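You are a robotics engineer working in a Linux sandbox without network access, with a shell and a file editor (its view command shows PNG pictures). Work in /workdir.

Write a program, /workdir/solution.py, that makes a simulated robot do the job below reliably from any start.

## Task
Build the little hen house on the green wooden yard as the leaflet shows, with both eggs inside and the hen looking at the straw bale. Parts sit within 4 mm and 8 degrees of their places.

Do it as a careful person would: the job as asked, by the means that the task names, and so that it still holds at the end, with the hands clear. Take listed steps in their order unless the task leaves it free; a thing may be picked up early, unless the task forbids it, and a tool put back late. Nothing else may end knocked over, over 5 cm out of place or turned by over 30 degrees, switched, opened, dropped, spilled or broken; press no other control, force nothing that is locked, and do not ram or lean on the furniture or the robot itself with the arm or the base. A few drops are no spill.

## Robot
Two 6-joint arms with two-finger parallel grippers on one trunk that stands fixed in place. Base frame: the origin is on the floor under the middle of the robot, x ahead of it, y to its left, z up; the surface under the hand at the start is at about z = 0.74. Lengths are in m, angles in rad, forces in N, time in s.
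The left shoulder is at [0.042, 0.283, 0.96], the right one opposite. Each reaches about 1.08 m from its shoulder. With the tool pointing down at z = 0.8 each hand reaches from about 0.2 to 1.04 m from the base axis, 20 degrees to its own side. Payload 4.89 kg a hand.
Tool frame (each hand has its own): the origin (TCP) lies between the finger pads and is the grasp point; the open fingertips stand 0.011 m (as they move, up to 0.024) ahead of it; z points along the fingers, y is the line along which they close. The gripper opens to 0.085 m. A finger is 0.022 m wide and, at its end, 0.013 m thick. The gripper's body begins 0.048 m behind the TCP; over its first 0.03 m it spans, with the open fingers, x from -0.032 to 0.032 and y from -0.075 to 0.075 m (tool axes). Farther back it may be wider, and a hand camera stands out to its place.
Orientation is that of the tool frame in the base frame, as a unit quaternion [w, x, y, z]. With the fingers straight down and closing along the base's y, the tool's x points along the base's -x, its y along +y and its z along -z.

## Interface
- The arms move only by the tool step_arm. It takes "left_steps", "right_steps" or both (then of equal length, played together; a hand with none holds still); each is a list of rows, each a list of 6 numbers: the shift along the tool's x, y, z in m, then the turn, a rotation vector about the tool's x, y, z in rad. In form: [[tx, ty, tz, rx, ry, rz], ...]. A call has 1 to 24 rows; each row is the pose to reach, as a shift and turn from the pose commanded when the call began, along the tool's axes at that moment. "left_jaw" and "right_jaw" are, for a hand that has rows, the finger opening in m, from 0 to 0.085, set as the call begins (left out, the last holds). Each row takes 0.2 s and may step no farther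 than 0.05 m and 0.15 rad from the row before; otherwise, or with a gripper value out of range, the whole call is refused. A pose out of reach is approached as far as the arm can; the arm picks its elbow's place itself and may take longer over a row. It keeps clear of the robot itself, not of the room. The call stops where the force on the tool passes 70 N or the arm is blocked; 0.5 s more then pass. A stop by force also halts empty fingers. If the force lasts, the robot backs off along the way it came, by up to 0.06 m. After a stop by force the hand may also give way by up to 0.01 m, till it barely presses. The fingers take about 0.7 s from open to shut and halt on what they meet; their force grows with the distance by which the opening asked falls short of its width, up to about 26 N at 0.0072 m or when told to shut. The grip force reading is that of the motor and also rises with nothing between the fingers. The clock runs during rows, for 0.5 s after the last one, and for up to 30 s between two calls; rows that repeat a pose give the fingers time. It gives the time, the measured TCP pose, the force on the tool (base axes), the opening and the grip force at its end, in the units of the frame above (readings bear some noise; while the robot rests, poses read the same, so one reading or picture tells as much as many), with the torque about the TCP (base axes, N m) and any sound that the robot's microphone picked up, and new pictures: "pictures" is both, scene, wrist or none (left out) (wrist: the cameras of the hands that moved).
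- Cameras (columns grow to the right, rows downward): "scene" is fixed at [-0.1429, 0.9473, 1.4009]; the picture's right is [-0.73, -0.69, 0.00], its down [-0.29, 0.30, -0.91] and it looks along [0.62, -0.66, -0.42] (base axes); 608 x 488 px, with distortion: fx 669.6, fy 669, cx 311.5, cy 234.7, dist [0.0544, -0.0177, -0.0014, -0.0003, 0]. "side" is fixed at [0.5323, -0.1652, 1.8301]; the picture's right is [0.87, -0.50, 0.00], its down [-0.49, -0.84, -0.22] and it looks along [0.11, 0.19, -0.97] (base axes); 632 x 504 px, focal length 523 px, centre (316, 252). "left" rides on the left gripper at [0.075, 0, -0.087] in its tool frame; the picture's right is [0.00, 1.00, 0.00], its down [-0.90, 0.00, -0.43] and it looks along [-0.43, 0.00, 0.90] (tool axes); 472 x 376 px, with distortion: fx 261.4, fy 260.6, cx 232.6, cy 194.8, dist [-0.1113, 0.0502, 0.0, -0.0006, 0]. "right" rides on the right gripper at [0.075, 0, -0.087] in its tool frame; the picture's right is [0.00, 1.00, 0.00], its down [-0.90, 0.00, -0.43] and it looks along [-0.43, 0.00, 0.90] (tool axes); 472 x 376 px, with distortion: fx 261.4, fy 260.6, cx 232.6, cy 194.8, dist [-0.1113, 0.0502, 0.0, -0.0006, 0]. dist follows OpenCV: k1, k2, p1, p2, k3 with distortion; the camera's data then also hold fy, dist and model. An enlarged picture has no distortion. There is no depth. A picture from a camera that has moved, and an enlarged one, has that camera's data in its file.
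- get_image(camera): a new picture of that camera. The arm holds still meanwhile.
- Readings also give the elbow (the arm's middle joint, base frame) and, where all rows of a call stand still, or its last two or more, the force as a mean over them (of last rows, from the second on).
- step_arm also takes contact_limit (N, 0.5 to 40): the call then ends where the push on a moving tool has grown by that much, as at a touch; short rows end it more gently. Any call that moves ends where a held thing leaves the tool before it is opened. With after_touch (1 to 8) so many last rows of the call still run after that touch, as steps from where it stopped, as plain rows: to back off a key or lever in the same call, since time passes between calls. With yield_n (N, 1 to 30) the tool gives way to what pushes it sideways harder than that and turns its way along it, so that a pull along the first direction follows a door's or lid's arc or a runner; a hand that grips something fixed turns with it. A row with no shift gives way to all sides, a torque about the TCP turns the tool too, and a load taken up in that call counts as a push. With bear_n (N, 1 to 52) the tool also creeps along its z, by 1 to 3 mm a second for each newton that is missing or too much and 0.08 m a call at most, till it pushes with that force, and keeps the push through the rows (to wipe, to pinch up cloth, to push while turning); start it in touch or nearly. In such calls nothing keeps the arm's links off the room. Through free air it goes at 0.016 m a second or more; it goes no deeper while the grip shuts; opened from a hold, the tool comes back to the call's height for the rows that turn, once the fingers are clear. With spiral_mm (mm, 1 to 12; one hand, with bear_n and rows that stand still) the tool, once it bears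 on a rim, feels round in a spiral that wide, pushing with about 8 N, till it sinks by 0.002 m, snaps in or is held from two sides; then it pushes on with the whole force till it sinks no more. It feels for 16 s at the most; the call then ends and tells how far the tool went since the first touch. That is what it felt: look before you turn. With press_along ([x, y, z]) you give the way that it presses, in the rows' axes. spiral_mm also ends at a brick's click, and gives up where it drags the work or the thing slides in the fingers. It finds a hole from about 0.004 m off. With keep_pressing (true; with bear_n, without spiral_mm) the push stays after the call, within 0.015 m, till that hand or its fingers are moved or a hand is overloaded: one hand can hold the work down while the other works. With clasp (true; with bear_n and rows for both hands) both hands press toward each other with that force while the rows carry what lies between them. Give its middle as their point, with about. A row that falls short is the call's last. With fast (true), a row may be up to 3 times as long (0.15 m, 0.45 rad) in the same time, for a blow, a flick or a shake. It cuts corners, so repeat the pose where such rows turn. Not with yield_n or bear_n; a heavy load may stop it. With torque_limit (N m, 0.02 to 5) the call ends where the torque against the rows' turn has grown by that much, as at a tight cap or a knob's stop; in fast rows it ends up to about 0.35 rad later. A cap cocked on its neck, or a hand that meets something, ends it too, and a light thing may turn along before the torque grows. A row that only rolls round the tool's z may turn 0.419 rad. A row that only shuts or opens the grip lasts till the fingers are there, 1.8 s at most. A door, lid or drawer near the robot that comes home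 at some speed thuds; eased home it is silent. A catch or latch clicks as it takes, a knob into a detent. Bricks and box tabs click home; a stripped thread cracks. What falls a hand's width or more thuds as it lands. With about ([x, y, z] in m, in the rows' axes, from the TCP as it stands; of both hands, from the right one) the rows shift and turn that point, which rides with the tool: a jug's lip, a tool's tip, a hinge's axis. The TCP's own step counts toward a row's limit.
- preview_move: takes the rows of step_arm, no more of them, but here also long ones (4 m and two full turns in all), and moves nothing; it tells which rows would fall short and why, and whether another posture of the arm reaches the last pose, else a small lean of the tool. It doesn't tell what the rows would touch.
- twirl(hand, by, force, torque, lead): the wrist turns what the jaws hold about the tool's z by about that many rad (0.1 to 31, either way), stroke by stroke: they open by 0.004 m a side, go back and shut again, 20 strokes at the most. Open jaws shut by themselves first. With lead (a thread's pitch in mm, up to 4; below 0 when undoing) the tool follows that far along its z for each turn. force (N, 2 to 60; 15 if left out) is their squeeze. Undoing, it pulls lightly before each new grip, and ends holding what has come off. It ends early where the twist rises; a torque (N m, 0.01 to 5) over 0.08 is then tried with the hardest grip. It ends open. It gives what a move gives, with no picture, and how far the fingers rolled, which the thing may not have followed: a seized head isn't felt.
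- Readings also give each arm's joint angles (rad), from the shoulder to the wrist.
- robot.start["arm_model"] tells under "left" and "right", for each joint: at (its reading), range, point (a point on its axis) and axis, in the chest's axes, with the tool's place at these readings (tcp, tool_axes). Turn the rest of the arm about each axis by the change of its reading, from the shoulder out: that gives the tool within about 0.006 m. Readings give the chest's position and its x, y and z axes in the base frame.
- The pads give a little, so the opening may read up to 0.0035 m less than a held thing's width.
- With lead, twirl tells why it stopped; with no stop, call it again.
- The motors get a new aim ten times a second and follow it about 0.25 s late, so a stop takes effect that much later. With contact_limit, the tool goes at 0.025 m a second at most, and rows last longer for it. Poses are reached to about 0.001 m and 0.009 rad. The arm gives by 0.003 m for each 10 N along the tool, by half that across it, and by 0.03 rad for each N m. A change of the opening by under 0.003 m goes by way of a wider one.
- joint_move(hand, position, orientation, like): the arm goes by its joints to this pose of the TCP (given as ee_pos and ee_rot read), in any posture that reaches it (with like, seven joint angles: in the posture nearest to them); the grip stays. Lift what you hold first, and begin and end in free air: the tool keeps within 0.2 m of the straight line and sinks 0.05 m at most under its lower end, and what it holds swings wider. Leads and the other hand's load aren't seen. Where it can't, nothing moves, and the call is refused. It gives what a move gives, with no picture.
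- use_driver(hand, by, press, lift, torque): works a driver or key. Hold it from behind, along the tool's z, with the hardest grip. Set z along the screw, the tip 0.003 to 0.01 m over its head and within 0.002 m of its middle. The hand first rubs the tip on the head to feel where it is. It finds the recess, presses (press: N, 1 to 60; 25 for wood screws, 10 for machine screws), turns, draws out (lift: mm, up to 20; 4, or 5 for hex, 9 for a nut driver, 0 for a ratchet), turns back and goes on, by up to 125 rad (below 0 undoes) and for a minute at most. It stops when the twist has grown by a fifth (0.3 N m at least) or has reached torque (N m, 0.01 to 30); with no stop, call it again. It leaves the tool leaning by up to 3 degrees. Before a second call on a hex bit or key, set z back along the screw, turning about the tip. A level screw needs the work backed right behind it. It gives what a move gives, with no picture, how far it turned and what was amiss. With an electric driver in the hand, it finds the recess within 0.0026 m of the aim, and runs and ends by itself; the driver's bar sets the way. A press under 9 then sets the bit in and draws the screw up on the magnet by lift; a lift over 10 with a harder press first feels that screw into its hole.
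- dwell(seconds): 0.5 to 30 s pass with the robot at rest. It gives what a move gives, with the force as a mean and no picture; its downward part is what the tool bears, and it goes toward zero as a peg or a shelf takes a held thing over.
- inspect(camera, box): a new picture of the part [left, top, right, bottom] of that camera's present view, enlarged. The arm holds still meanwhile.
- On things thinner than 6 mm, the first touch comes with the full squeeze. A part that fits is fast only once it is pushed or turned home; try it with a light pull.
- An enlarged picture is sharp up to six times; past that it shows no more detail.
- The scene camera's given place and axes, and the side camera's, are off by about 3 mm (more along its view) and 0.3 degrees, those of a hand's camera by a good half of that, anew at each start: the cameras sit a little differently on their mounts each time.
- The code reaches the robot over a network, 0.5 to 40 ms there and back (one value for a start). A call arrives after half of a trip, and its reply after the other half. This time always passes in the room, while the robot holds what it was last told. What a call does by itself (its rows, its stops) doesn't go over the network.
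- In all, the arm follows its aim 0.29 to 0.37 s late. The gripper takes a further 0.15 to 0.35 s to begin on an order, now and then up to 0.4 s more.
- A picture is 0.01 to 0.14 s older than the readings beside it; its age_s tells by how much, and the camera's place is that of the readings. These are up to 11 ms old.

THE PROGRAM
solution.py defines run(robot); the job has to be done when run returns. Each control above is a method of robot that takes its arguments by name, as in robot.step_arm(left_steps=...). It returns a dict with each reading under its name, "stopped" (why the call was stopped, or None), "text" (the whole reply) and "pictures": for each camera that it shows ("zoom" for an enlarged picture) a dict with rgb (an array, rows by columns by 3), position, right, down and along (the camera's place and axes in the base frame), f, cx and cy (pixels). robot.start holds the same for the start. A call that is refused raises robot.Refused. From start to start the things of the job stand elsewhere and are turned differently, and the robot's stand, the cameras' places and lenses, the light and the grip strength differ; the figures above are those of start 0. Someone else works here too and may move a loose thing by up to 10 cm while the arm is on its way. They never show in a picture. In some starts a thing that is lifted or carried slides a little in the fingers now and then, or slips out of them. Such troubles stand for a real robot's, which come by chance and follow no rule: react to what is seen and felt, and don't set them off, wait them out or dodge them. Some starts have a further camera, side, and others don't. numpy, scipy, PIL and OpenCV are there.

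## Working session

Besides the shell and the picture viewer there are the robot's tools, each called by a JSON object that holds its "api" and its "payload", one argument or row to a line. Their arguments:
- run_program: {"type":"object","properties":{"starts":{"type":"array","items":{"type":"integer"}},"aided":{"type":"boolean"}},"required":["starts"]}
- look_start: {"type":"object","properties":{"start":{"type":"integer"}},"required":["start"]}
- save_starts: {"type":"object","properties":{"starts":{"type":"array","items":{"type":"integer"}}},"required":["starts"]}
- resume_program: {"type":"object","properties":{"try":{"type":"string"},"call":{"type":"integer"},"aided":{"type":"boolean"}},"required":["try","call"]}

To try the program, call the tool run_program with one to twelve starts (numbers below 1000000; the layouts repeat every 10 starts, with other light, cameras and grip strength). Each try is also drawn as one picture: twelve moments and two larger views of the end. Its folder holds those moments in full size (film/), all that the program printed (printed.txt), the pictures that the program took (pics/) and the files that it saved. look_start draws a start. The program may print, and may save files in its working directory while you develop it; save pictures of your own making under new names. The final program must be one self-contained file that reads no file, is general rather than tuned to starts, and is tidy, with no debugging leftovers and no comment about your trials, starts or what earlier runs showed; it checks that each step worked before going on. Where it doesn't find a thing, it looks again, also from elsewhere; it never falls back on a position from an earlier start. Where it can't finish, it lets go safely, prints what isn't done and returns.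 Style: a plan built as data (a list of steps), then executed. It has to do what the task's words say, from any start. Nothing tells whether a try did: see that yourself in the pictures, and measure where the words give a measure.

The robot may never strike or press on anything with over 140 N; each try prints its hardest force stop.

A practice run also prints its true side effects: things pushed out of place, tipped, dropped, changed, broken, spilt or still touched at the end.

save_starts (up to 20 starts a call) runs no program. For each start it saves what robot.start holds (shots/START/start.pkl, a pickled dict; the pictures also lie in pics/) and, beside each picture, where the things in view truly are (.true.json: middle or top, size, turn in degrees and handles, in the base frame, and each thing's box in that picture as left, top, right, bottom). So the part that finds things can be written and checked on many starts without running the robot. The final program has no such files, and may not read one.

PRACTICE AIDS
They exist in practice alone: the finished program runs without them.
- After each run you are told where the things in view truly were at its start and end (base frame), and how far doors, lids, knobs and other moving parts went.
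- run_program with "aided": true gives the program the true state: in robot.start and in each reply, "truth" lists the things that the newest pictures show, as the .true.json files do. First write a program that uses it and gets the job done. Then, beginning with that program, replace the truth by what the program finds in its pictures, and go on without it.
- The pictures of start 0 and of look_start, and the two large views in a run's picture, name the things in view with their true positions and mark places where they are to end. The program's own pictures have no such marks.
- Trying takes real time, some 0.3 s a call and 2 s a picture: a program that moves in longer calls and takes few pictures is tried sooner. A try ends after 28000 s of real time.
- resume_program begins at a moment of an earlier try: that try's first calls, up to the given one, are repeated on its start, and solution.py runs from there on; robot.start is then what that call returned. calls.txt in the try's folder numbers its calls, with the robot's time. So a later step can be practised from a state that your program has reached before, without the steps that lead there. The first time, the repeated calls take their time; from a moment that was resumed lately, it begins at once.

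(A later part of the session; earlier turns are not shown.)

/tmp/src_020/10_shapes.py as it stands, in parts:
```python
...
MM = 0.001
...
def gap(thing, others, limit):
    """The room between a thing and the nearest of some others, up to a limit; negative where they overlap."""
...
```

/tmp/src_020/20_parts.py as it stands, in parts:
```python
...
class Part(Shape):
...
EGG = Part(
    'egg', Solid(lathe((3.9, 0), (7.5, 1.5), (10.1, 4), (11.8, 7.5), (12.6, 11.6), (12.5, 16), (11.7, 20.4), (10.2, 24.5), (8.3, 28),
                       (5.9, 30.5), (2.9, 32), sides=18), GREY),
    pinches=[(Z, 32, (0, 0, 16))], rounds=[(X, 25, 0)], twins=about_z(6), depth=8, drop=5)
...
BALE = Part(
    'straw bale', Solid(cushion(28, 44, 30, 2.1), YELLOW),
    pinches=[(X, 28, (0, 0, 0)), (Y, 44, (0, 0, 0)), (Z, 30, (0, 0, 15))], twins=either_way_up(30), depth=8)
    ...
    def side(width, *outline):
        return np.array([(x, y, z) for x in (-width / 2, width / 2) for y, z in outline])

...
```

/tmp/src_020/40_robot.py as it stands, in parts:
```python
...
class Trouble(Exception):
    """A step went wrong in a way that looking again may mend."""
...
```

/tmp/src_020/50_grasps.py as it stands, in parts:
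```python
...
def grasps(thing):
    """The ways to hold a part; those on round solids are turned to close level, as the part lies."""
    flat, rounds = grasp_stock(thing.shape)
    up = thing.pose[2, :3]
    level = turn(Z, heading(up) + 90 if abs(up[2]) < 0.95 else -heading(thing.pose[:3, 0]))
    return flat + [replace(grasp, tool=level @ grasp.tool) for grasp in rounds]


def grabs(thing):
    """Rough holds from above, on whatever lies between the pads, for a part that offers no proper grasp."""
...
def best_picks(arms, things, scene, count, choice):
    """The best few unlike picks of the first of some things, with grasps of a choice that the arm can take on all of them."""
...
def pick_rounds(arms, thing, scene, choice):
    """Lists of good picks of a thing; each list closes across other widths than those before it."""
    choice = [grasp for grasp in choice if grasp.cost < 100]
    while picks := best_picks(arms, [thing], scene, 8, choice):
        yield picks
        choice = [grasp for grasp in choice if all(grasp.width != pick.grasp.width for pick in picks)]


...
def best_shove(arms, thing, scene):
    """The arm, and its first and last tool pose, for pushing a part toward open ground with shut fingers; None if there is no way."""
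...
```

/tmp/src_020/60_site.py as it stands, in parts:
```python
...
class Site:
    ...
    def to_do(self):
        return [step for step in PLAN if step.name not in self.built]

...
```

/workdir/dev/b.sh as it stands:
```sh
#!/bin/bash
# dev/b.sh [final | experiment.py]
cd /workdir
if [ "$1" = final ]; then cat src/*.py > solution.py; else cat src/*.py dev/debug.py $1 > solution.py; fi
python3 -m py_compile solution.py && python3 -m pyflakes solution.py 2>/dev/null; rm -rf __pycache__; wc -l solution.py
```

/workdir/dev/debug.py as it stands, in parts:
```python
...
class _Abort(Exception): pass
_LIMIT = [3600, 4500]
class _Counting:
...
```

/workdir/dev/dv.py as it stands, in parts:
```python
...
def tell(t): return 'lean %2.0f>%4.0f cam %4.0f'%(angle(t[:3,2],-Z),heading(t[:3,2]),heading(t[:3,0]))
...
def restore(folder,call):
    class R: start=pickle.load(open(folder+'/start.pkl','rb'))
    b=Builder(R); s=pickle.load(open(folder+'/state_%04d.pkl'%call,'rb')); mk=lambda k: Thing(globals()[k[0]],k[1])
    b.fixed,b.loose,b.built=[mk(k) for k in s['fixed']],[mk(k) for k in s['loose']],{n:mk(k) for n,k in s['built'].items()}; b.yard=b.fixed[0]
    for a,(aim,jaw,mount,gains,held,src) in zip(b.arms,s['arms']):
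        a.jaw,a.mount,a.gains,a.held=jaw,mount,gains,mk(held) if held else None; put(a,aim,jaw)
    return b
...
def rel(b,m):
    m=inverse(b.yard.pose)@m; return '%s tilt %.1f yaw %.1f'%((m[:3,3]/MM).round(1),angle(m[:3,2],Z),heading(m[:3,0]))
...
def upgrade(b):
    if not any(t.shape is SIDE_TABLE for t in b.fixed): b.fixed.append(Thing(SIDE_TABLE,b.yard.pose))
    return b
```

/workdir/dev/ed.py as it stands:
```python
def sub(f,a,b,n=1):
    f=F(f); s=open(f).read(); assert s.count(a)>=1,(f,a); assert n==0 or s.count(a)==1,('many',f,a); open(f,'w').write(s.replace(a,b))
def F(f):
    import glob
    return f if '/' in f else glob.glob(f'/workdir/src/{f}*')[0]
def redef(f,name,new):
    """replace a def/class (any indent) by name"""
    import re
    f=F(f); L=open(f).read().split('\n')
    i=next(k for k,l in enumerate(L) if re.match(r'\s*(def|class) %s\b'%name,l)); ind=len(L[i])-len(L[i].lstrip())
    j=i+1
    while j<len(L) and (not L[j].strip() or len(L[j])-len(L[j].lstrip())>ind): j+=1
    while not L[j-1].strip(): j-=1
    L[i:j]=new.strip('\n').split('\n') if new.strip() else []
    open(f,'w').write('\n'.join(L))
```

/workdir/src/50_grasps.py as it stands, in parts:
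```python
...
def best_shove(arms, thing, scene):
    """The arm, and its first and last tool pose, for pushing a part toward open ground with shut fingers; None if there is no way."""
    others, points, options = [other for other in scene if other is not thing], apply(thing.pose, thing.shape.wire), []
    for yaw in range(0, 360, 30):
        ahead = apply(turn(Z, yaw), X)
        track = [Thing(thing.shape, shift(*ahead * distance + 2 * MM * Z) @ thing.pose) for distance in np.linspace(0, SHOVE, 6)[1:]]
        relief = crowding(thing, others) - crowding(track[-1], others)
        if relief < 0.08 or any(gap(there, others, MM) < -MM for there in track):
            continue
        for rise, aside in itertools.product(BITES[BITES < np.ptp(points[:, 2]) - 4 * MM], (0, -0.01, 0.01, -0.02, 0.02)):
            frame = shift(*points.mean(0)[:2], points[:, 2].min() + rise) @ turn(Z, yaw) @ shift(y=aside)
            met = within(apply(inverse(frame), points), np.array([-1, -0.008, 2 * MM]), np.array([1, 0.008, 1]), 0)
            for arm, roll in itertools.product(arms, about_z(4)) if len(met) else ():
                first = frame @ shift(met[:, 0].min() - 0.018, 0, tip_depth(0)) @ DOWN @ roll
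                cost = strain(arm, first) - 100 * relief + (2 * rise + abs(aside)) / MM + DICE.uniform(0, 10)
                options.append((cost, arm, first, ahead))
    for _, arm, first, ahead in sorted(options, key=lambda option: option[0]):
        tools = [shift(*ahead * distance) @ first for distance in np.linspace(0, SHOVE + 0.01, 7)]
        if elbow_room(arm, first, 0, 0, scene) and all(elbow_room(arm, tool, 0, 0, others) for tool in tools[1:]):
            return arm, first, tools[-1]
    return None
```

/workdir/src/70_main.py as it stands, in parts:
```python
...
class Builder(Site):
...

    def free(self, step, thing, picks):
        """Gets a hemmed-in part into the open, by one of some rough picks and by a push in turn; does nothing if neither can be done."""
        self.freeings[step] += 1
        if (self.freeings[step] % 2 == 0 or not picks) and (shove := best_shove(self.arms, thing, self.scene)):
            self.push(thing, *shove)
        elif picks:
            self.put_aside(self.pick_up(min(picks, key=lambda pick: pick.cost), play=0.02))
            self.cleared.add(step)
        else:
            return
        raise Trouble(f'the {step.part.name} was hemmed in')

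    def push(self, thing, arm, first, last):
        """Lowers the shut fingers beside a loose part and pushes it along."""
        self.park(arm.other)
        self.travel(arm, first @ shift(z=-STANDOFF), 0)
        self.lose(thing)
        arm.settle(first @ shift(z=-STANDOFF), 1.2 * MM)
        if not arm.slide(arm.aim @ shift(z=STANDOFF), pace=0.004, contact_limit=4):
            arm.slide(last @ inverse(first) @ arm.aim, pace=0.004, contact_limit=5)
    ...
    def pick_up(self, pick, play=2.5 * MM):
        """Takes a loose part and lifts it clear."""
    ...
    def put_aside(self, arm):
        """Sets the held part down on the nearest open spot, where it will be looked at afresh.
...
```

View /workdir/v/m.png

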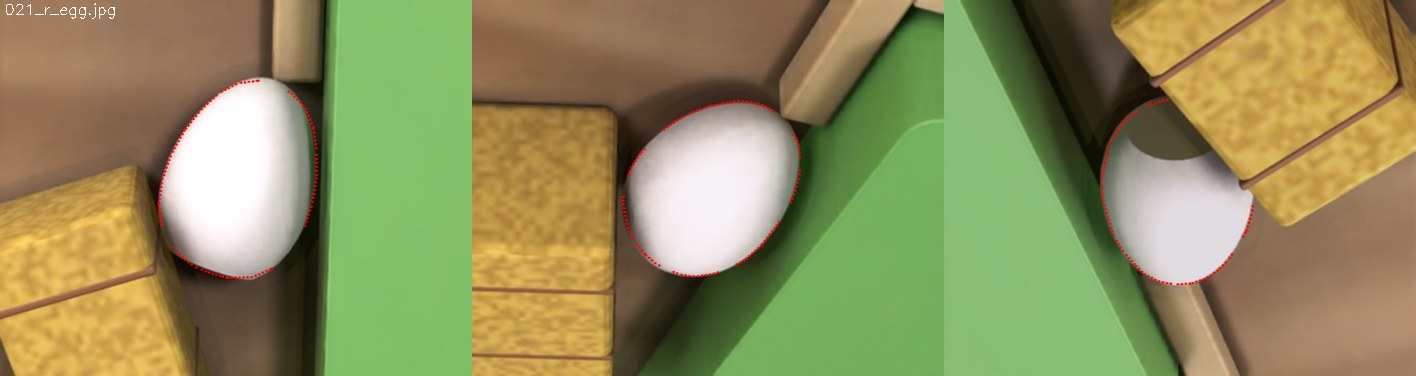

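```bash
cd /workdir && cat > /tmp/e.py <<'EOF'
exec(open('/workdir/dev/ed.py').read())
redef('70','free','''
    def free(self, step, thing, picks):
        """Gets a hemmed-in part into the open, by one of some rough picks and by a push in turn, or else takes a neighbour away.

        Does nothing if none of this can be done."""
        self.freeings[step] += 1
        neighbours = [other for other in self.loose if other is not thing and gap(thing, [other], 0.02) < 0.02]
        aside = (pick for other in neighbours for pick in best_picks(self.arms, [other], self.scene, 1, grasps(other)))
        if (self.freeings[step] % 2 == 0 or not picks) and (shove := best_shove(self.arms, thing, self.scene)):
            self.push(thing, *shove)
        elif picks:
            self.put_aside(self.pick_up(min(picks, key=lambda pick: pick.cost), play=0.02))
            self.cleared.add(step)
        elif pick := next(aside, None):
            self.put_aside(self.pick_up(pick))
        else:
            return
        raise Trouble(f'the {step.part.name} was hemmed in')
''')
sub('50','any(gap(there, others, MM) < -MM for there in track)','any(gap(there, others, MM) < -2 * MM for there in track)')
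EOF
python3 /tmp/e.py && cat > dev/t24.py <<'EOF'
exec(open('/workdir/dev/dv.py').read())
cv2.setNumThreads(1)
b=upgrade(restore('/workdir/runs/020_start77',164)); step=b.to_do[0]
thing=[t for t in b.loose if t.shape is EGG][0]
s=best_shove(b.arms,thing,b.scene)
print(s and (s[0].side, rel(b,s[1]), rel(b,s[2])))
bale=[t for t in b.loose if t.shape is BALE][0]
print([(p.arm.side[0],round(p.cost),round(p.grasp.width/MM),tell(p.tool)) for p in best_picks(b.arms,[bale],b.scene,1,grasps(bale))])
b.loose.remove(bale)
t0=time.process_time()
for rnd in pick_rounds(b.arms,thing,b.scene,grasps(thing)):
    print([(p.arm.side[0],round(p.cost),round(p.grasp.width/MM),tell(p.tool)) for p in rnd], time.process_time()-t0)
G=grabs(thing); print(len(G), time.process_time()-t0)
print([(p.arm.side[0],round(p.cost),round(p.grasp.width/MM),tell(p.tool)) for p in best_picks(b.arms,[thing],b.scene,4,G)], time.process_time()-t0)
s=best_shove(b.arms,thing,b.scene)
print(s and (s[0].side, rel(b,s[1]), rel(b,s[2])))
EOF
python3 dev/t24.py
```

```text
None
[('r', 39, 44, 'lean  1>-107 cam  107')]
3014 10.831249923
[('r', 105, 32, 'lean  0> -80 cam  -94'), ('r', 106, 32, 'lean  0> -80 cam   86'), ('r', 116, 32, 'lean  0> -66 cam  -79'), ('r', 117, 32, 'lean  0> -66 cam  101')] 16.89695311
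None
```

```bash
cd /workdir && cat src/10_shapes.py; dev/b.sh final; awk '{ if (length($0)>135) print FILENAME": "FNR": "length($0) }' solution.py; python3 -c "import pyflakes" 
```

```text
"""Builds the hen house from the leaflet.

The parts are found by fitting their outlines to the hand cameras' pictures. Each step of PLAN takes one part,
measures how it lies in the fingers while the other hand watches, feels it into its place and checks it there.
"""
import contextlib
import functools
import itertools
from collections import Counter
from dataclasses import dataclass, field, replace

import cv2
import numpy as np
from scipy.optimize import linear_sum_assignment
from scipy.spatial import ConvexHull
from scipy.spatial.transform import Rotation

MM = 0.001
DEG = np.pi / 180
X, Y, Z = np.eye(3)
GREEN, BLUE, GREY, WOOD, PINK, YELLOW, ORANGE, ANY = range(8)


# ---------------------------------------------------------------- poses

def pose(position=(0, 0, 0), rotation=np.eye(3)):
    matrix = np.eye(4)
    matrix[:3, :3], matrix[:3, 3] = rotation, position
    return matrix


def shift(x=0.0, y=0.0, z=0.0):
    return pose((x, y, z))


def shift_mm(x=0.0, y=0.0, z=0.0):
    return shift(x * MM, y * MM, z * MM)


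def from_rotvec(vector):
    return Rotation.from_rotvec(vector).as_matrix()


def to_rotvec(rotation):
    return Rotation.from_matrix(rotation).as_rotvec()


def turn(axis, degrees):
    return pose(rotation=from_rotvec(axis * degrees * DEG))


def squared(matrix):
    """The pose with its axes made exactly square."""
    return pose(matrix[:3, 3], Rotation.from_matrix(matrix[:3, :3]).as_matrix())


def inverse(matrix):
    return pose(-matrix[:3, :3].T @ matrix[:3, 3], matrix[:3, :3].T)


def apply(matrix, points):
    return np.asarray(points) @ matrix[:3, :3].T + matrix[:3, 3]


def nudged(matrix, twist):
    """The pose shifted and turned about its own origin, along the base's axes."""
    return pose(matrix[:3, 3] + twist[:3], from_rotvec(twist[3:]) @ matrix[:3, :3])


def difference(goal, matrix):
    """The twist that nudges a pose onto the goal."""
    return np.r_[goal[:3, 3] - matrix[:3, 3], to_rotvec(goal[:3, :3] @ matrix[:3, :3].T)]


def turn_between(one, other):
    """By how many degrees two poses are turned from each other."""
    return norm(difference(one, other)[3:]) / DEG


def norm(vectors):
    return np.linalg.norm(vectors, axis=-1)


def unit(vectors):
    return vectors / np.maximum(norm(vectors), 1e-12)[..., None]


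def heading(vector):
    return np.arctan2(vector[1], vector[0]) / DEG


def angle(one, other):
    return np.arccos(np.clip(one @ other, -1, 1)) / DEG


def swing(start, end):
    """The shortest turn that takes one direction to another, as a rotation vector."""
    return unit(np.cross(start, end)) * angle(start, end)[..., None] * DEG


# ---------------------------------------------------------------- shapes

class Solid:
    """The convex hull of points given in mm, less any convex holes."""

    def __init__(self, points, colour=ANY, holes=()):
        points = np.asarray(points, float) * MM
        hull = ConvexHull(points)
        _, first, face = np.unique(hull.equations.round(6) + 0.0, axis=0, return_index=True, return_inverse=True)
        self.normals, self.offsets = hull.equations[first, :3], hull.equations[first, 3]
        self.corners, self.colour, self.holes = points[hull.vertices], colour, holes
        self.low, self.high = points.min(0), points.max(0)
        self.centre, self.volume = (self.low + self.high) / 2, hull.volume
        self.radius = norm(points - self.centre).max()
        edges, sides = [], []
        for index, (triangle, neighbours) in enumerate(zip(hull.simplices, hull.neighbors)):
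            for k, other in enumerate(neighbours):
                if face[index] < face[other]:
                    edges.append(points[np.delete(triangle, k)])
                    sides.append((face[index], face[other]))
        self.edges, self.sides = np.array(edges), np.array(sides)

    def span(self, origin, rays):
        """Where each ray enters and leaves the hull, and through which faces."""
        slope = rays @ self.normals.T
        slope[slope == 0] = 1e-12
        depth = -(self.normals @ origin + self.offsets) / slope
        entering, leaving = np.where(slope < 0, depth, -np.inf), np.where(slope > 0, depth, np.inf)
        return entering.max(1), leaving.min(1), entering.argmax(1), leaving.argmin(1)

    def cast(self, origin, rays):
        """The distance along each ray to the surface, and the surface's normal there."""
        near, far, face, _ = self.span(origin, rays)
        normal = self.normals[face]
        for hole in self.holes:
            begin, end, _, wall = hole.span(origin, rays)
            inside = (begin <= near + 1e-6) & (near < end)
            near[inside], normal[inside] = end[inside], -hole.normals[wall[inside]]
        return np.where((near < far - 1e-6) & (near > 0), near, np.inf), normal

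    def distance(self, points):
        """A lower bound on each point's distance from the solid, negative inside it."""
        distance = (self.normals @ points.T + self.offsets[:, None]).max(0)
        beside = norm(np.maximum(np.abs(points - self.centre) - (self.high - self.centre), 0))
        distance = np.where(beside > 0, np.maximum(distance, beside), distance)
        for hole in self.holes:
            walls = (self.corners @ hole.normals.T + hole.offsets).max(0) > 1e-6
            distance = np.maximum(distance, -(hole.normals[walls] @ points.T + hole.offsets[walls, None]).max(0))
        return distance


class Shape:
    """A rigid body made of solids; the first one has its main colour."""

    def __init__(self, *solids):
        self.solids, self.colour = solids, solids[0].colour
        self.corners = np.vstack([solid.corners for solid in solids])
        self.centre = (self.corners.min(0) + self.corners.max(0)) / 2
        self.radius = norm(self.corners - self.centre).max()

    def wire(self):
        """Points along the edges."""
        edges = np.concatenate([piece.edges for solid in self.solids for piece in (solid, *solid.holes)])
        points = np.vstack([np.linspace(a, b, int(norm(b - a) / (3.5 * MM)) + 2) for a, b in edges])
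        return points[np.unique((points / (2.5 * MM)).round(), axis=0, return_index=True)[1]]

    def distance(self, points):
        return np.min([solid.distance(points) for solid in self.solids], axis=0)

    def clearance(self, points, limit):
        """The least distance of the points from the shape, or the limit if they are all farther off."""
        points = within(points, self.corners.min(0), self.corners.max(0), limit)
        for solid in self.solids if len(points) else ():
            near = within(points, solid.low, solid.high, limit)
            if len(near):
                limit = min(limit, solid.distance(near).min())
        return limit


def within(points, low, high, margin):
    """Those of the points that lie in a box or near it."""
    inside = np.abs(points - (low + high) / 2) < (high - low) / 2 + max(margin, 0)
    return points[inside[:, 0] & inside[:, 1] & inside[:, 2]]


@dataclass(eq=False)
class Thing:
    shape: Shape
    pose: np.ndarray

    @property
    def centre(self):
        return apply(self.pose, self.shape.centre)

    @property
    def corners(self):
        return apply(self.pose, self.shape.corners)


def gap(thing, others, limit):
    """The room between a thing and the nearest of some others, up to a limit; negative where they overlap."""
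    low, high = thing.corners.min(0), thing.corners.max(0)
    for other in others:
        corners = other.corners
        if limit > 0 and np.all(corners.min(0) < high + limit) and np.all(corners.max(0) > low - limit):
            relative = inverse(other.pose) @ thing.pose
            limit = other.shape.clearance(apply(relative, thing.shape.wire), limit)
            limit = thing.shape.clearance(apply(inverse(relative), other.shape.wire), limit)
    return limit


def cast(things, origin, rays):
    """For unit rays from one origin: distance, index of the thing hit (-1: none), its colour and normal."""
    depth, owner = np.full(len(rays), np.inf), np.full(len(rays), -1)
    colour, normal = np.full(len(rays), ANY), np.zeros((len(rays), 3))

    def passing(centre, radius, directions):
        return np.flatnonzero(centre @ centre - np.maximum(directions @ centre, 0) ** 2 < radius ** 2)

    for index, thing in enumerate(things):
        near = passing(thing.centre - origin, thing.shape.radius, rays)
        if not len(near):
            continue
        start, directions = apply(inverse(thing.pose), origin), rays[near] @ thing.pose[:3, :3]
        for solid in thing.shape.solids:
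            some = passing(solid.centre - start, solid.radius, directions)
            if len(some):
                distance, facing = solid.cast(start, directions[some])
                closer = distance < depth[near[some]]
                hit = near[some][closer]
                depth[hit], owner[hit], colour[hit] = distance[closer], index, solid.colour
                normal[hit] = facing[closer] @ thing.pose[:3, :3].T
    return depth, owner, colour, normal


def box(x, y, z):
    """The corners of a box; each extent is a range, or a width about zero."""
    return list(itertools.product(*[(-s / 2, s / 2) if np.isscalar(s) else s for s in (x, y, z)]))


def moved(points, x=0.0, y=0.0, z=0.0):
    return np.asarray(points, float) + (x, y, z)


def ring(a, b=None, sides=20):
    angles = np.arange(sides) * 2 * np.pi / sides
    return np.c_[a * np.cos(angles), (b or a) * np.sin(angles)]


def lathe(*profile, sides=20):
    """The points of a body turned about z, from (radius, height) pairs."""
    return np.vstack([np.c_[ring(radius, sides=sides), np.full(sides, height)] for radius, height in profile])


def sheet(outline, thickness):
    """The points of an outline in x and z, given a thickness along y."""
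    return [(x, y, z) for x, z in outline for y in (-thickness / 2, thickness / 2)]


def cushion(length, width, height, rounding):
    """The points of a box whose edges are all rounded."""
    ball = lathe(*[(rounding * np.cos(a), rounding * np.sin(a)) for a in np.linspace(-90, 90, 7) * DEG], sides=12)
    return np.vstack([ball + corner for corner in box(length - 2 * rounding, width - 2 * rounding, (rounding, height - rounding))])


def slab(length, width, heights, rounding):
    """The points of a box whose upright edges are rounded."""
    return [(a * (length / 2 - rounding) + x, b * (width / 2 - rounding) + y, z)
            for a in (-1, 1) for b in (-1, 1) for x, y in ring(rounding, sides=12) for z in heights]
2101 solution.pyTraceback (most recent call last):
  File "<string>", line 1, in <module>
    import pyflakes
ModuleNotFoundError: No module named 'pyflakes'
```

```bash
cd /workdir && cat > dev/lint.py <<'EOF'
import ast,re,collections,builtins
s=open('/workdir/solution.py').read(); t=ast.parse(s)
names=collections.Counter(n.id for n in ast.walk(t) if isinstance(n,ast.Name) and isinstance(n.ctx,ast.Load))
attrs=collections.Counter(n.attr for n in ast.walk(t) if isinstance(n,ast.Attribute) and isinstance(n.ctx,ast.Load))
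defined=set(dir(builtins))
for n in ast.walk(t):
    if isinstance(n,(ast.FunctionDef,ast.ClassDef)):
        defined.add(n.name)
        if not names[n.name]+attrs[n.name] and not n.name.startswith('__'): print('unused def',n.name)
    if isinstance(n,ast.Name) and isinstance(n.ctx,ast.Store): defined.add(n.id)
    if isinstance(n,ast.arg): defined.add(n.arg)
    if isinstance(n,ast.ExceptHandler) and n.name: defined.add(n.name)
    if isinstance(n,(ast.Import,ast.ImportFrom)):
        for a in n.names:
            k=a.asname or a.name; defined.add(k)
            if not names[k]: print('unused import',k)
    if isinstance(n,ast.Attribute) and isinstance(n.ctx,ast.Store) and not attrs[n.attr]: print('unused attr',n.attr)
    if isinstance(n,ast.FunctionDef):
        st={m.id for m in ast.walk(n) if isinstance(m,ast.Name) and isinstance(m.ctx,ast.Store)}|{m.arg for m in ast.walk(n) if isinstance(m,ast.arg)}
        ld={m.id for m in ast.walk(n) if isinstance(m,ast.Name) and isinstance(m.ctx,ast.Load)}
        for k in st-ld-{'_','self'}: print('unused local',n.name,k)
for n in t.body:
    if isinstance(n,ast.Assign):
        for m in ast.walk(n):
            if isinstance(m,ast.Name) and isinstance(m.ctx,ast.Store) and not names[m.id] and m.id!='_': print('unused global',m.id)
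print('undefined',set(names)-defined); print('longest',max(map(len,s.split('\n'))))
EOF
python3 dev/lint.py; sed -i 's/^_LIMIT = \[3600, 4500\]/_LIMIT = [5000, 6600]/' dev/debug.py; dev/b.sh; df -h /workdir | tail -1; du -sh runs
```

```text
unused def run
undefined set()
longest 134
2216 solution.py
/dev/vda        252G  5.3G   76G   7% /
3.8G	runs
```

{"api": "run_program", "payload": {
  "starts": [88,89,90,91,92,93,94,95,96,97]
}}

```text
start 88: the program ran to its end; ended at 2139 s after 867 calls; force stops 0; side effects: none; picture: runs/021_start88/film.png
truly, at the start (base frame, m): grooved post middle [0.61, 0.102, 0.805], turned -90.0 degrees; grooved post middle [0.685, 0.102, 0.805], turned -90.0 degrees; grooved post middle [0.76, 0.102, 0.805], turned -90.0 degrees; grooved post middle [0.835, 0.102, 0.805], turned -90.0 degrees; plain wall middle [0.808, -0.334, 0.791], turned 0.0 degrees; window wall middle [0.808, -0.378, 0.791], turned 0.0 degrees; doorway wall middle [0.808, -0.422, 0.791], turned 0.0 degrees; window wall middle [0.808, -0.466, 0.791], turned 0.0 degrees; ceiling frame middle [0.638, 0.245, 0.753], turned -90.0 degrees; roof gable middle [0.808, -0.245, 0.786], turned 0.0 degrees; roof gable middle [0.808, -0.289, 0.786], turned 0.0 degrees; hen house roof middle [0.864, 0.274, 0.789], turned -70.0 degrees; weather vane middle [0.832, -0.179, 0.756], turned -75.0 degrees; nesting block middle [0.932, -0.151, 0.75], turned -78.0 degrees; wooden egg middle [0.68, -0.365, 0.776], turned -90.0 degrees; wooden egg middle [0.608, -0.365, 0.776], turned -90.0 degrees
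truly, at the end (base frame, m): grooved post middle [0.675, -0.135, 0.809], turned -90.0 degrees; grooved post middle [0.675, -0.014, 0.809], turned -90.0 degrees; grooved post middle [0.775, -0.014, 0.809], turned -90.0 degrees; grooved post middle [0.775, -0.135, 0.809], turned -90.0 degrees; plain wall middle [0.774, -0.074, 0.813], turned 90.0 degrees; window wall middle [0.725, -0.014, 0.813], turned 0.0 degrees; doorway wall middle [0.675, -0.075, 0.813], turned 90.0 degrees; window wall middle [0.725, -0.134, 0.813], turned 0.0 degrees; ceiling frame middle [0.725, -0.074, 0.859], turned -89.0 degrees; roof gable middle [0.776, -0.074, 0.884], turned 90.0 degrees; roof gable middle [0.675, -0.074, 0.884], turned 91.0 degrees; hen house roof middle [0.726, -0.074, 0.896], turned -90.0 degrees; weather vane middle [0.725, -0.074, 0.95], turned -90.0 degrees; nesting block middle [0.725, -0.075, 0.778], turned -90.0 degrees; wooden egg middle [0.726, -0.059, 0.797], turned -90.0 degrees; wooden egg middle [0.725, -0.092, 0.797], turned -89.0 degrees
ceiling frame: the place for the ceiling frame has moved
ceiling frame: the ceiling frame slipped out of the fingers
weather vane: the weather vane slipped out of the fingers
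All parts have been put in.

start 89: the program ran to its end; ended at 1612 s after 741 calls; force stops 0; side effects: none; picture: runs/021_start89/film.png
truly, at the start (base frame, m): grooved post middle [0.56, 0.302, 0.805], turned -90.0 degrees; grooved post middle [0.635, 0.302, 0.805], turned -90.0 degrees; grooved post middle [0.71, 0.302, 0.805], turned -90.0 degrees; grooved post middle [0.785, 0.302, 0.805], turned -90.0 degrees; plain wall middle [0.758, -0.135, 0.791], turned 0.0 degrees; window wall middle [0.758, -0.179, 0.791], turned 0.0 degrees; doorway wall middle [0.758, -0.223, 0.791], turned 0.0 degrees; window wall middle [0.758, -0.267, 0.791], turned 0.0 degrees; ceiling frame middle [0.588, 0.445, 0.753], turned -90.0 degrees; roof gable middle [0.758, -0.045, 0.786], turned 0.0 degrees; roof gable middle [0.758, -0.089, 0.786], turned 0.0 degrees; hen house roof middle [0.798, 0.446, 0.79], turned 99.0 degrees; weather vane middle [0.506, -0.264, 0.765], turned -45.0 degrees; nesting block middle [0.517, -0.09, 0.758], turned -95.0 degrees; wooden egg middle [0.63, -0.165, 0.776], turned -90.0 degrees; wooden egg middle [0.558, -0.165, 0.776], turned -90.0 degrees
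truly, at the end (base frame, m): grooved post middle [0.625, 0.065, 0.809], turned -90.0 degrees; grooved post middle [0.625, 0.185, 0.809], turned -90.0 degrees; grooved post middle [0.725, 0.185, 0.809], turned -90.0 degrees; grooved post middle [0.725, 0.065, 0.809], turned -90.0 degrees; plain wall middle [0.725, 0.125, 0.813], turned 90.0 degrees; window wall middle [0.675, 0.185, 0.813], turned 0.0 degrees; doorway wall middle [0.626, 0.126, 0.813], turned 90.0 degrees; window wall middle [0.675, 0.065, 0.813], turned 0.0 degrees; ceiling frame middle [0.675, 0.124, 0.859], turned -90.0 degrees; roof gable middle [0.725, 0.125, 0.884], turned -90.0 degrees; roof gable middle [0.625, 0.125, 0.884], turned -90.0 degrees; hen house roof middle [0.675, 0.125, 0.896], turned 90.0 degrees; weather vane middle [0.675, 0.125, 0.95], turned -90.0 degrees; nesting block middle [0.676, 0.125, 0.778], turned -90.0 degrees; wooden egg middle [0.675, 0.141, 0.797], turned -89.0 degrees; wooden egg middle [0.676, 0.11, 0.797], turned -89.0 degrees
All parts have been put in.

start 90: the program ran to its end; ended at 1985 s after 869 calls; force stops 0; side effects: none; picture: runs/021_start90/film.png
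truly, at the start (base frame, m): grooved post middle [0.61, 0.202, 0.805], turned -90.0 degrees; grooved post middle [0.685, 0.202, 0.805], turned -90.0 degrees; grooved post middle [0.76, 0.202, 0.805], turned -90.0 degrees; grooved post middle [0.835, 0.202, 0.805], turned -90.0 degrees; plain wall middle [0.808, -0.235, 0.791], turned 0.0 degrees; window wall middle [0.808, -0.279, 0.791], turned 0.0 degrees; doorway wall middle [0.808, -0.323, 0.791], turned 0.0 degrees; window wall middle [0.808, -0.367, 0.791], turned 0.0 degrees; ceiling frame middle [0.669, 0.388, 0.753], turned 20.0 degrees; roof gable middle [0.808, -0.145, 0.786], turned 0.0 degrees; roof gable middle [0.808, -0.189, 0.786], turned 0.0 degrees; hen house roof middle [0.849, 0.422, 0.786], turned 92.0 degrees; weather vane middle [0.584, -0.122, 0.756], turned -77.0 degrees; nesting block middle [0.874, -0.067, 0.758], turned 94.0 degrees; wooden egg middle [0.68, -0.265, 0.776], turned -90.0 degrees; wooden egg middle [0.608, -0.265, 0.776], turned -90.0 degrees
truly, at the end (base frame, m): grooved post middle [0.675, -0.035, 0.809], turned -90.0 degrees; grooved post middle [0.675, 0.085, 0.809], turned -90.0 degrees; grooved post middle [0.775, 0.085, 0.809], turned -90.0 degrees; grooved post middle [0.775, -0.035, 0.809], turned -90.0 degrees; plain wall middle [0.776, 0.025, 0.813], turned 90.0 degrees; window wall middle [0.725, 0.085, 0.813], turned 0.0 degrees; doorway wall middle [0.675, 0.025, 0.813], turned 90.0 degrees; window wall middle [0.725, -0.035, 0.813], turned 0.0 degrees; ceiling frame middle [0.725, 0.025, 0.859], turned -90.0 degrees; roof gable middle [0.775, 0.025, 0.884], turned 90.0 degrees; roof gable middle [0.674, 0.025, 0.884], turned 90.0 degrees; hen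 house roof middle [0.723, 0.025, 0.896], turned 90.0 degrees; weather vane middle [0.724, 0.025, 0.95], turned -90.0 degrees; nesting block middle [0.725, 0.025, 0.778], turned 91.0 degrees; wooden egg middle [0.725, 0.042, 0.797], turned -88.0 degrees; wooden egg middle [0.726, 0.009, 0.797], turned -85.0 degrees
front gable: the front gable didn't go in
weather vane: the weather vane was hemmed in
All parts have been put in.

start 91: the program ran to its end; ended at 1786 s after 808 calls; force stops 0; side effects: none; picture: runs/021_start91/film.png
truly, at the start (base frame, m): grooved post middle [0.66, 0.252, 0.805], turned -90.0 degrees; grooved post middle [0.735, 0.252, 0.805], turned -90.0 degrees; grooved post middle [0.81, 0.252, 0.805], turned -90.0 degrees; grooved post middle [0.885, 0.252, 0.805], turned -90.0 degrees; plain wall middle [0.858, -0.185, 0.791], turned 0.0 degrees; window wall middle [0.858, -0.229, 0.791], turned 0.0 degrees; doorway wall middle [0.858, -0.273, 0.791], turned 0.0 degrees; window wall middle [0.858, -0.317, 0.791], turned 0.0 degrees; ceiling frame middle [0.684, 0.44, 0.753], turned -27.0 degrees; roof gable middle [0.858, -0.095, 0.786], turned 0.0 degrees; roof gable middle [0.858, -0.139, 0.786], turned 0.0 degrees; hen house roof middle [0.925, 0.434, 0.786], turned -93.0 degrees; weather vane middle [0.603, -0.202, 0.765], turned -147.0 degrees; nesting block middle [0.787, -0.394, 0.75], turned 22.0 degrees; wooden egg middle [0.73, -0.215, 0.776], turned -90.0 degrees; wooden egg middle [0.658, -0.215, 0.776], turned -90.0 degrees
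truly, at the end (base frame, m): grooved post middle [0.725, 0.015, 0.809], turned -90.0 degrees; grooved post middle [0.725, 0.135, 0.809], turned -90.0 degrees; grooved post middle [0.825, 0.135, 0.809], turned -90.0 degrees; grooved post middle [0.825, 0.015, 0.809], turned -90.0 degrees; plain wall middle [0.824, 0.075, 0.813], turned 90.0 degrees; window wall middle [0.775, 0.135, 0.813], turned 0.0 degrees; doorway wall middle [0.724, 0.075, 0.813], turned 90.0 degrees; window wall middle [0.775, 0.016, 0.813], turned 0.0 degrees; ceiling frame middle [0.774, 0.075, 0.859], turned -90.0 degrees; roof gable middle [0.824, 0.075, 0.884], turned 90.0 degrees; roof gable middle [0.724, 0.076, 0.884], turned 90.0 degrees; hen house roof middle [0.774, 0.075, 0.896], turned -91.0 degrees; weather vane middle [0.774, 0.075, 0.95], turned -90.0 degrees; nesting block middle [0.774, 0.075, 0.778], turned 90.0 degrees; wooden egg middle [0.774, 0.091, 0.797], turned -93.0 degrees; wooden egg middle [0.775, 0.058, 0.797], turned -92.0 degrees
front wall: the doorway wall isn't where it was
All parts have been put in.

start 92: the program ran to its end; ended at 2553 s after 982 calls; force stops 0; side effects: none; picture: runs/021_start92/film.png
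truly, at the start (base frame, m): grooved post middle [0.56, 0.302, 0.805], turned -90.0 degrees; grooved post middle [0.635, 0.302, 0.805], turned -90.0 degrees; grooved post middle [0.71, 0.302, 0.805], turned -90.0 degrees; grooved post middle [0.785, 0.302, 0.805], turned -90.0 degrees; plain wall middle [0.758, -0.134, 0.791], turned 0.0 degrees; window wall middle [0.758, -0.178, 0.791], turned 0.0 degrees; doorway wall middle [0.758, -0.222, 0.791], turned 0.0 degrees; window wall middle [0.758, -0.266, 0.791], turned 0.0 degrees; ceiling frame middle [0.572, 0.497, 0.753], turned 65.0 degrees; roof gable middle [0.758, -0.045, 0.786], turned 0.0 degrees; roof gable middle [0.758, -0.089, 0.786], turned 0.0 degrees; hen house roof middle [0.795, 0.533, 0.786], turned 14.0 degrees; weather vane middle [0.665, -0.214, 0.77], turned -92.0 degrees; nesting block middle [0.849, 0.058, 0.758], turned -140.0 degrees; wooden egg middle [0.63, -0.165, 0.776], turned -90.0 degrees; wooden egg middle [0.558, -0.165, 0.776], turned -90.0 degrees
truly, at the end (base frame, m): grooved post middle [0.625, 0.065, 0.809], turned -90.0 degrees; grooved post middle [0.625, 0.185, 0.809], turned -90.0 degrees; grooved post middle [0.725, 0.185, 0.809], turned -91.0 degrees; grooved post middle [0.725, 0.065, 0.809], turned -90.0 degrees; plain wall middle [0.724, 0.125, 0.813], turned 90.0 degrees; window wall middle [0.675, 0.185, 0.813], turned 0.0 degrees; doorway wall middle [0.625, 0.126, 0.813], turned 90.0 degrees; window wall middle [0.675, 0.065, 0.813], turned 0.0 degrees; ceiling frame middle [0.674, 0.125, 0.859], turned 90.0 degrees; roof gable middle [0.724, 0.125, 0.884], turned -90.0 degrees; roof gable middle [0.625, 0.126, 0.884], turned -90.0 degrees; hen house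 roof middle [0.675, 0.125, 0.896], turned 90.0 degrees; weather vane middle [0.675, 0.125, 0.95], turned -90.0 degrees; nesting block middle [0.675, 0.126, 0.778], turned -90.0 degrees; wooden egg middle [0.675, 0.142, 0.797], turned -93.0 degrees; wooden egg middle [0.675, 0.11, 0.797], turned -90.0 degrees
nest: the nest slipped out of the fingers
hen: the hen slipped out of the fingers
hen: the left hand has no free way
hen: the hen can't be put in as it is held
hen: the hen was hemmed in
hen: the hen slipped out of the fingers
All parts have been put in.

start 93: the program ran to its end; ended at 2145 s after 938 calls; force stops 0; side effects: none; picture: runs/021_start93/film.png
truly, at the start (base frame, m): grooved post middle [0.51, 0.302, 0.805], turned -90.0 degrees; grooved post middle [0.585, 0.302, 0.805], turned -90.0 degrees; grooved post middle [0.66, 0.302, 0.805], turned -90.0 degrees; grooved post middle [0.735, 0.302, 0.805], turned -90.0 degrees; plain wall middle [0.708, -0.135, 0.791], turned 0.0 degrees; window wall middle [0.708, -0.179, 0.791], turned 0.0 degrees; doorway wall middle [0.708, -0.223, 0.791], turned 0.0 degrees; window wall middle [0.708, -0.267, 0.791], turned 0.0 degrees; ceiling frame middle [0.538, 0.507, 0.753], turned 8.0 degrees; roof gable middle [0.708, -0.045, 0.786], turned 0.0 degrees; roof gable middle [0.708, -0.089, 0.786], turned 0.0 degrees; hen house roof middle [0.769, 0.485, 0.786], turned 56.0 degrees; weather vane middle [0.807, -0.261, 0.751], turned -133.0 degrees; nesting block middle [0.509, -0.344, 0.75], turned -160.0 degrees; wooden egg middle [0.58, -0.165, 0.776], turned -90.0 degrees; wooden egg middle [0.508, -0.165, 0.776], turned -90.0 degrees
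truly, at the end (base frame, m): grooved post middle [0.575, 0.065, 0.809], turned -90.0 degrees; grooved post middle [0.575, 0.185, 0.809], turned -90.0 degrees; grooved post middle [0.675, 0.185, 0.809], turned -90.0 degrees; grooved post middle [0.675, 0.065, 0.809], turned -90.0 degrees; plain wall middle [0.674, 0.125, 0.813], turned 90.0 degrees; window wall middle [0.625, 0.185, 0.813], turned 0.0 degrees; doorway wall middle [0.574, 0.125, 0.813], turned 90.0 degrees; window wall middle [0.624, 0.065, 0.813], turned 0.0 degrees; ceiling frame middle [0.625, 0.125, 0.859], turned -90.0 degrees; roof gable middle [0.675, 0.125, 0.884], turned -90.0 degrees; roof gable middle [0.575, 0.125, 0.884], turned -90.0 degrees; hen house roof middle [0.627, 0.125, 0.896], turned 90.0 degrees; weather vane middle [0.627, 0.125, 0.95], turned -90.0 degrees; nesting block middle [0.625, 0.125, 0.778], turned -90.0 degrees; wooden egg middle [0.625, 0.141, 0.797], turned -89.0 degrees; wooden egg middle [0.624, 0.108, 0.797], turned -88.0 degrees
hen: the hen slipped out of the fingers
weather vane: the weather vane was hemmed in
All parts have been put in.

start 94: the program ran to its end; ended at 2374 s after 940 calls; force stops 0; side effects: none; picture: runs/021_start94/film.png
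truly, at the start (base frame, m): grooved post middle [0.61, 0.202, 0.805], turned -90.0 degrees; grooved post middle [0.685, 0.202, 0.805], turned -90.0 degrees; grooved post middle [0.76, 0.202, 0.805], turned -90.0 degrees; grooved post middle [0.835, 0.202, 0.805], turned -90.0 degrees; plain wall middle [0.808, -0.235, 0.791], turned 0.0 degrees; window wall middle [0.808, -0.279, 0.791], turned 0.0 degrees; doorway wall middle [0.808, -0.323, 0.791], turned 0.0 degrees; window wall middle [0.808, -0.367, 0.791], turned 0.0 degrees; ceiling frame middle [0.667, 0.339, 0.753], turned -95.0 degrees; roof gable middle [0.808, -0.145, 0.786], turned 0.0 degrees; roof gable middle [0.808, -0.189, 0.786], turned 0.0 degrees; hen house roof middle [0.841, 0.403, 0.786], turned 96.0 degrees; weather vane middle [0.908, -0.366, 0.751], turned -151.0 degrees; nesting block middle [0.676, -0.151, 0.758], turned 134.0 degrees; wooden egg middle [0.68, -0.265, 0.776], turned -90.0 degrees; wooden egg middle [0.608, -0.265, 0.776], turned -90.0 degrees
truly, at the end (base frame, m): grooved post middle [0.675, -0.035, 0.809], turned -90.0 degrees; grooved post middle [0.675, 0.085, 0.809], turned -90.0 degrees; grooved post middle [0.775, 0.085, 0.809], turned -90.0 degrees; grooved post middle [0.775, -0.035, 0.809], turned -90.0 degrees; plain wall middle [0.774, 0.026, 0.813], turned 90.0 degrees; window wall middle [0.725, 0.086, 0.813], turned 0.0 degrees; doorway wall middle [0.675, 0.026, 0.813], turned 90.0 degrees; window wall middle [0.725, -0.035, 0.813], turned 0.0 degrees; ceiling frame middle [0.725, 0.026, 0.859], turned -90.0 degrees; roof gable middle [0.776, 0.026, 0.884], turned 90.0 degrees; roof gable middle [0.676, 0.026, 0.884], turned 90.0 degrees;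 hen house roof middle [0.725, 0.026, 0.896], turned 90.0 degrees; weather vane middle [0.725, 0.026, 0.95], turned -90.0 degrees; nesting block middle [0.725, 0.025, 0.778], turned 90.0 degrees; wooden egg middle [0.725, 0.041, 0.797], turned -88.0 degrees; wooden egg middle [0.725, 0.009, 0.797], turned -88.0 degrees
back gable: the gable slipped out of the fingers
weather vane: the weather vane slipped out of the fingers
weather vane: the weather vane was hemmed in
weather vane: the weather vane slipped out of the fingers
weather vane: the weather vane can't be put in as it is held
All parts have been put in.

start 95: the program ran to its end; ended at 1686 s after 593 calls; force stops 1, the hardest at 70 N; side effects: none; picture: runs/021_start95/film.png
truly, at the start (base frame, m): grooved post middle [0.71, 0.152, 0.805], turned -90.0 degrees; grooved post middle [0.785, 0.152, 0.805], turned -90.0 degrees; grooved post middle [0.86, 0.152, 0.805], turned -90.0 degrees; grooved post middle [0.935, 0.152, 0.805], turned -90.0 degrees; plain wall middle [0.908, -0.285, 0.791], turned 0.0 degrees; window wall middle [0.908, -0.329, 0.791], turned 0.0 degrees; doorway wall middle [0.908, -0.373, 0.791], turned 0.0 degrees; window wall middle [0.908, -0.417, 0.791], turned 0.0 degrees; ceiling frame middle [0.73, 0.344, 0.753], turned 75.0 degrees; roof gable middle [0.908, -0.195, 0.786], turned 0.0 degrees; roof gable middle [0.908, -0.239, 0.786], turned 0.0 degrees; hen house roof middle [0.958, 0.312, 0.786], turned -169.0 degrees; weather vane middle [0.816, -0.451, 0.749], turned 128.0 degrees; nesting block middle [0.78, -0.22, 0.758], turned -90.0 degrees; wooden egg middle [0.78, -0.315, 0.776], turned -90.0 degrees; wooden egg middle [0.708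, -0.315, 0.776], turned -90.0 degrees
truly, at the end (base frame, m): grooved post middle [0.775, -0.085, 0.809], turned -90.0 degrees; grooved post middle [0.775, 0.035, 0.809], turned -90.0 degrees; grooved post middle [0.875, 0.035, 0.809], turned -90.0 degrees; grooved post middle [0.875, -0.085, 0.809], turned -90.0 degrees; plain wall middle [0.917, -0.299, 0.768], turned -2.0 degrees; window wall middle [0.755, -0.266, 0.762], turned 1.0 degrees; doorway wall middle [0.908, -0.373, 0.791], turned 0.0 degrees; window wall middle [0.908, -0.417, 0.791], turned 0.0 degrees; ceiling frame middle [0.73, 0.344, 0.753], turned 74.0 degrees; roof gable middle [0.908, -0.195, 0.786], turned 0.0 degrees; roof gable middle [0.815, -0.166, 0.777], turned 0.0 degrees; hen house roof middle [0.958, 0.312, 0.786], turned -169.0 degrees; weather vane middle [0.816, -0.451, 0.749], turned 128.0 degrees; nesting block middle [0.825, -0.025, 0.778], turned -90.0 degrees; wooden egg middle [0.825, -0.009, 0.797], turned -91.0 degrees; wooden egg middle [0.825, -0.041, 0.797], turned -92.0 degrees
back wall: the plain wall slipped out of the fingers
back wall: the plain wall was hemmed in
back wall: the plain wall was hemmed in
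back wall: the fingers missed the plain wall
back wall: no hand can get at the plain wall
back wall: no hand can get at the plain wall
back wall: no hand can get at the plain wall
back wall: no hand can get at the plain wall
back wall: no hand can get at the plain wall
back wall: no hand can get at the plain wall
Not done: back wall, left wall, right wall, front wall, ceiling frame, back gable, front gable, roof, straw bale, hen, weather vane.

start 96: the program ran to its end; ended at 1639 s after 720 calls; force stops 0; side effects: none; picture: runs/021_start96/film.png
truly, at the start (base frame, m): grooved post middle [0.56, 0.252, 0.805], turned -90.0 degrees; grooved post middle [0.635, 0.252, 0.805], turned -90.0 degrees; grooved post middle [0.71, 0.252, 0.805], turned -90.0 degrees; grooved post middle [0.785, 0.252, 0.805], turned -90.0 degrees; plain wall middle [0.758, -0.185, 0.791], turned 0.0 degrees; window wall middle [0.758, -0.229, 0.791], turned 0.0 degrees; doorway wall middle [0.758, -0.273, 0.791], turned 0.0 degrees; window wall middle [0.758, -0.317, 0.791], turned 0.0 degrees; ceiling frame middle [0.593, 0.431, 0.753], turned -73.0 degrees; roof gable middle [0.758, -0.095, 0.786], turned 0.0 degrees; roof gable middle [0.758, -0.139, 0.786], turned 0.0 degrees; hen house roof middle [0.804, 0.441, 0.786], turned 16.0 degrees; weather vane middle [0.598, -0.156, 0.756], turned -68.0 degrees; nesting block middle [0.858, 0.007, 0.757], turned 59.0 degrees; wooden egg middle [0.63, -0.215, 0.776], turned -90.0 degrees; wooden egg middle [0.558, -0.215, 0.776], turned -90.0 degrees
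truly, at the end (base frame, m): grooved post middle [0.625, 0.015, 0.809], turned -90.0 degrees; grooved post middle [0.625, 0.135, 0.809], turned -90.0 degrees; grooved post middle [0.725, 0.135, 0.809], turned -91.0 degrees; grooved post middle [0.725, 0.015, 0.809], turned -90.0 degrees; plain wall middle [0.724, 0.075, 0.813], turned 90.0 degrees; window wall middle [0.675, 0.135, 0.813], turned 0.0 degrees; doorway wall middle [0.625, 0.075, 0.813], turned 90.0 degrees; window wall middle [0.675, 0.014, 0.813], turned 0.0 degrees; ceiling frame middle [0.675, 0.074, 0.859], turned -90.0 degrees; roof gable middle [0.726, 0.075, 0.884], turned 90.0 degrees; roof gable middle [0.625, 0.075, 0.884], turned 90.0 degrees; hen house roof middle [0.676, 0.075, 0.896], turned 90.0 degrees; weather vane middle [0.676, 0.075, 0.95], turned -90.0 degrees; nesting block middle [0.675, 0.075, 0.778], turned 90.0 degrees; wooden egg middle [0.675, 0.091, 0.797], turned -88.0 degrees; wooden egg middle [0.675, 0.059, 0.797], turned -90.0 degrees
All parts have been put in.

start 97: the program ran to its end; ended at 1785 s after 812 calls; force stops 0; side effects: none; picture: runs/021_start97/film.png
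truly, at the start (base frame, m): grooved post middle [0.71, 0.102, 0.805], turned -90.0 degrees; grooved post middle [0.785, 0.102, 0.805], turned -90.0 degrees; grooved post middle [0.86, 0.102, 0.805], turned -90.0 degrees; grooved post middle [0.935, 0.102, 0.805], turned -90.0 degrees; plain wall middle [0.908, -0.334, 0.791], turned 0.0 degrees; window wall middle [0.908, -0.378, 0.791], turned 0.0 degrees; doorway wall middle [0.908, -0.422, 0.791], turned 0.0 degrees; window wall middle [0.908, -0.466, 0.791], turned 0.0 degrees; ceiling frame middle [0.746, 0.289, 0.753], turned 92.0 degrees; roof gable middle [0.908, -0.245, 0.786], turned 0.0 degrees; roof gable middle [0.908, -0.289, 0.786], turned 0.0 degrees; hen house roof middle [0.953, 0.313, 0.786], turned 65.0 degrees; weather vane middle [0.748, -0.304, 0.756], turned -75.0 degrees; nesting block middle [0.778, -0.545, 0.75], turned -95.0 degrees; wooden egg middle [0.78, -0.365, 0.776], turned -90.0 degrees; wooden egg middle [0.708, -0.365, 0.776], turned -90.0 degrees
truly, at the end (base frame, m): grooved post middle [0.775, -0.135, 0.809], turned -90.0 degrees; grooved post middle [0.775, -0.014, 0.809], turned -89.0 degrees; grooved post middle [0.875, -0.014, 0.809], turned -90.0 degrees; grooved post middle [0.875, -0.134, 0.809], turned 0.0 degrees; plain wall middle [0.875, -0.073, 0.813], turned 90.0 degrees; window wall middle [0.825, -0.014, 0.813], turned 1.0 degrees; doorway wall middle [0.775, -0.075, 0.813], turned 90.0 degrees; window wall middle [0.825, -0.134, 0.813], turned 0.0 degrees; ceiling frame middle [0.825, -0.074, 0.859], turned 90.0 degrees; roof gable middle [0.875, -0.073, 0.884], turned 90.0 degrees; roof gable middle [0.775, -0.075, 0.884], turned 90.0 degrees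; hen house roof middle [0.824, -0.074, 0.896], turned 91.0 degrees; weather vane middle [0.824, -0.074, 0.95], turned -88.0 degrees; nesting block middle [0.826, -0.074, 0.778], turned -90.0 degrees; wooden egg middle [0.826, -0.058, 0.797], turned -87.0 degrees; wooden egg middle [0.826, -0.091, 0.797], turned -87.0 degrees
straw bale: the straw bale slipped out of the fingers
All parts have been put in.
```

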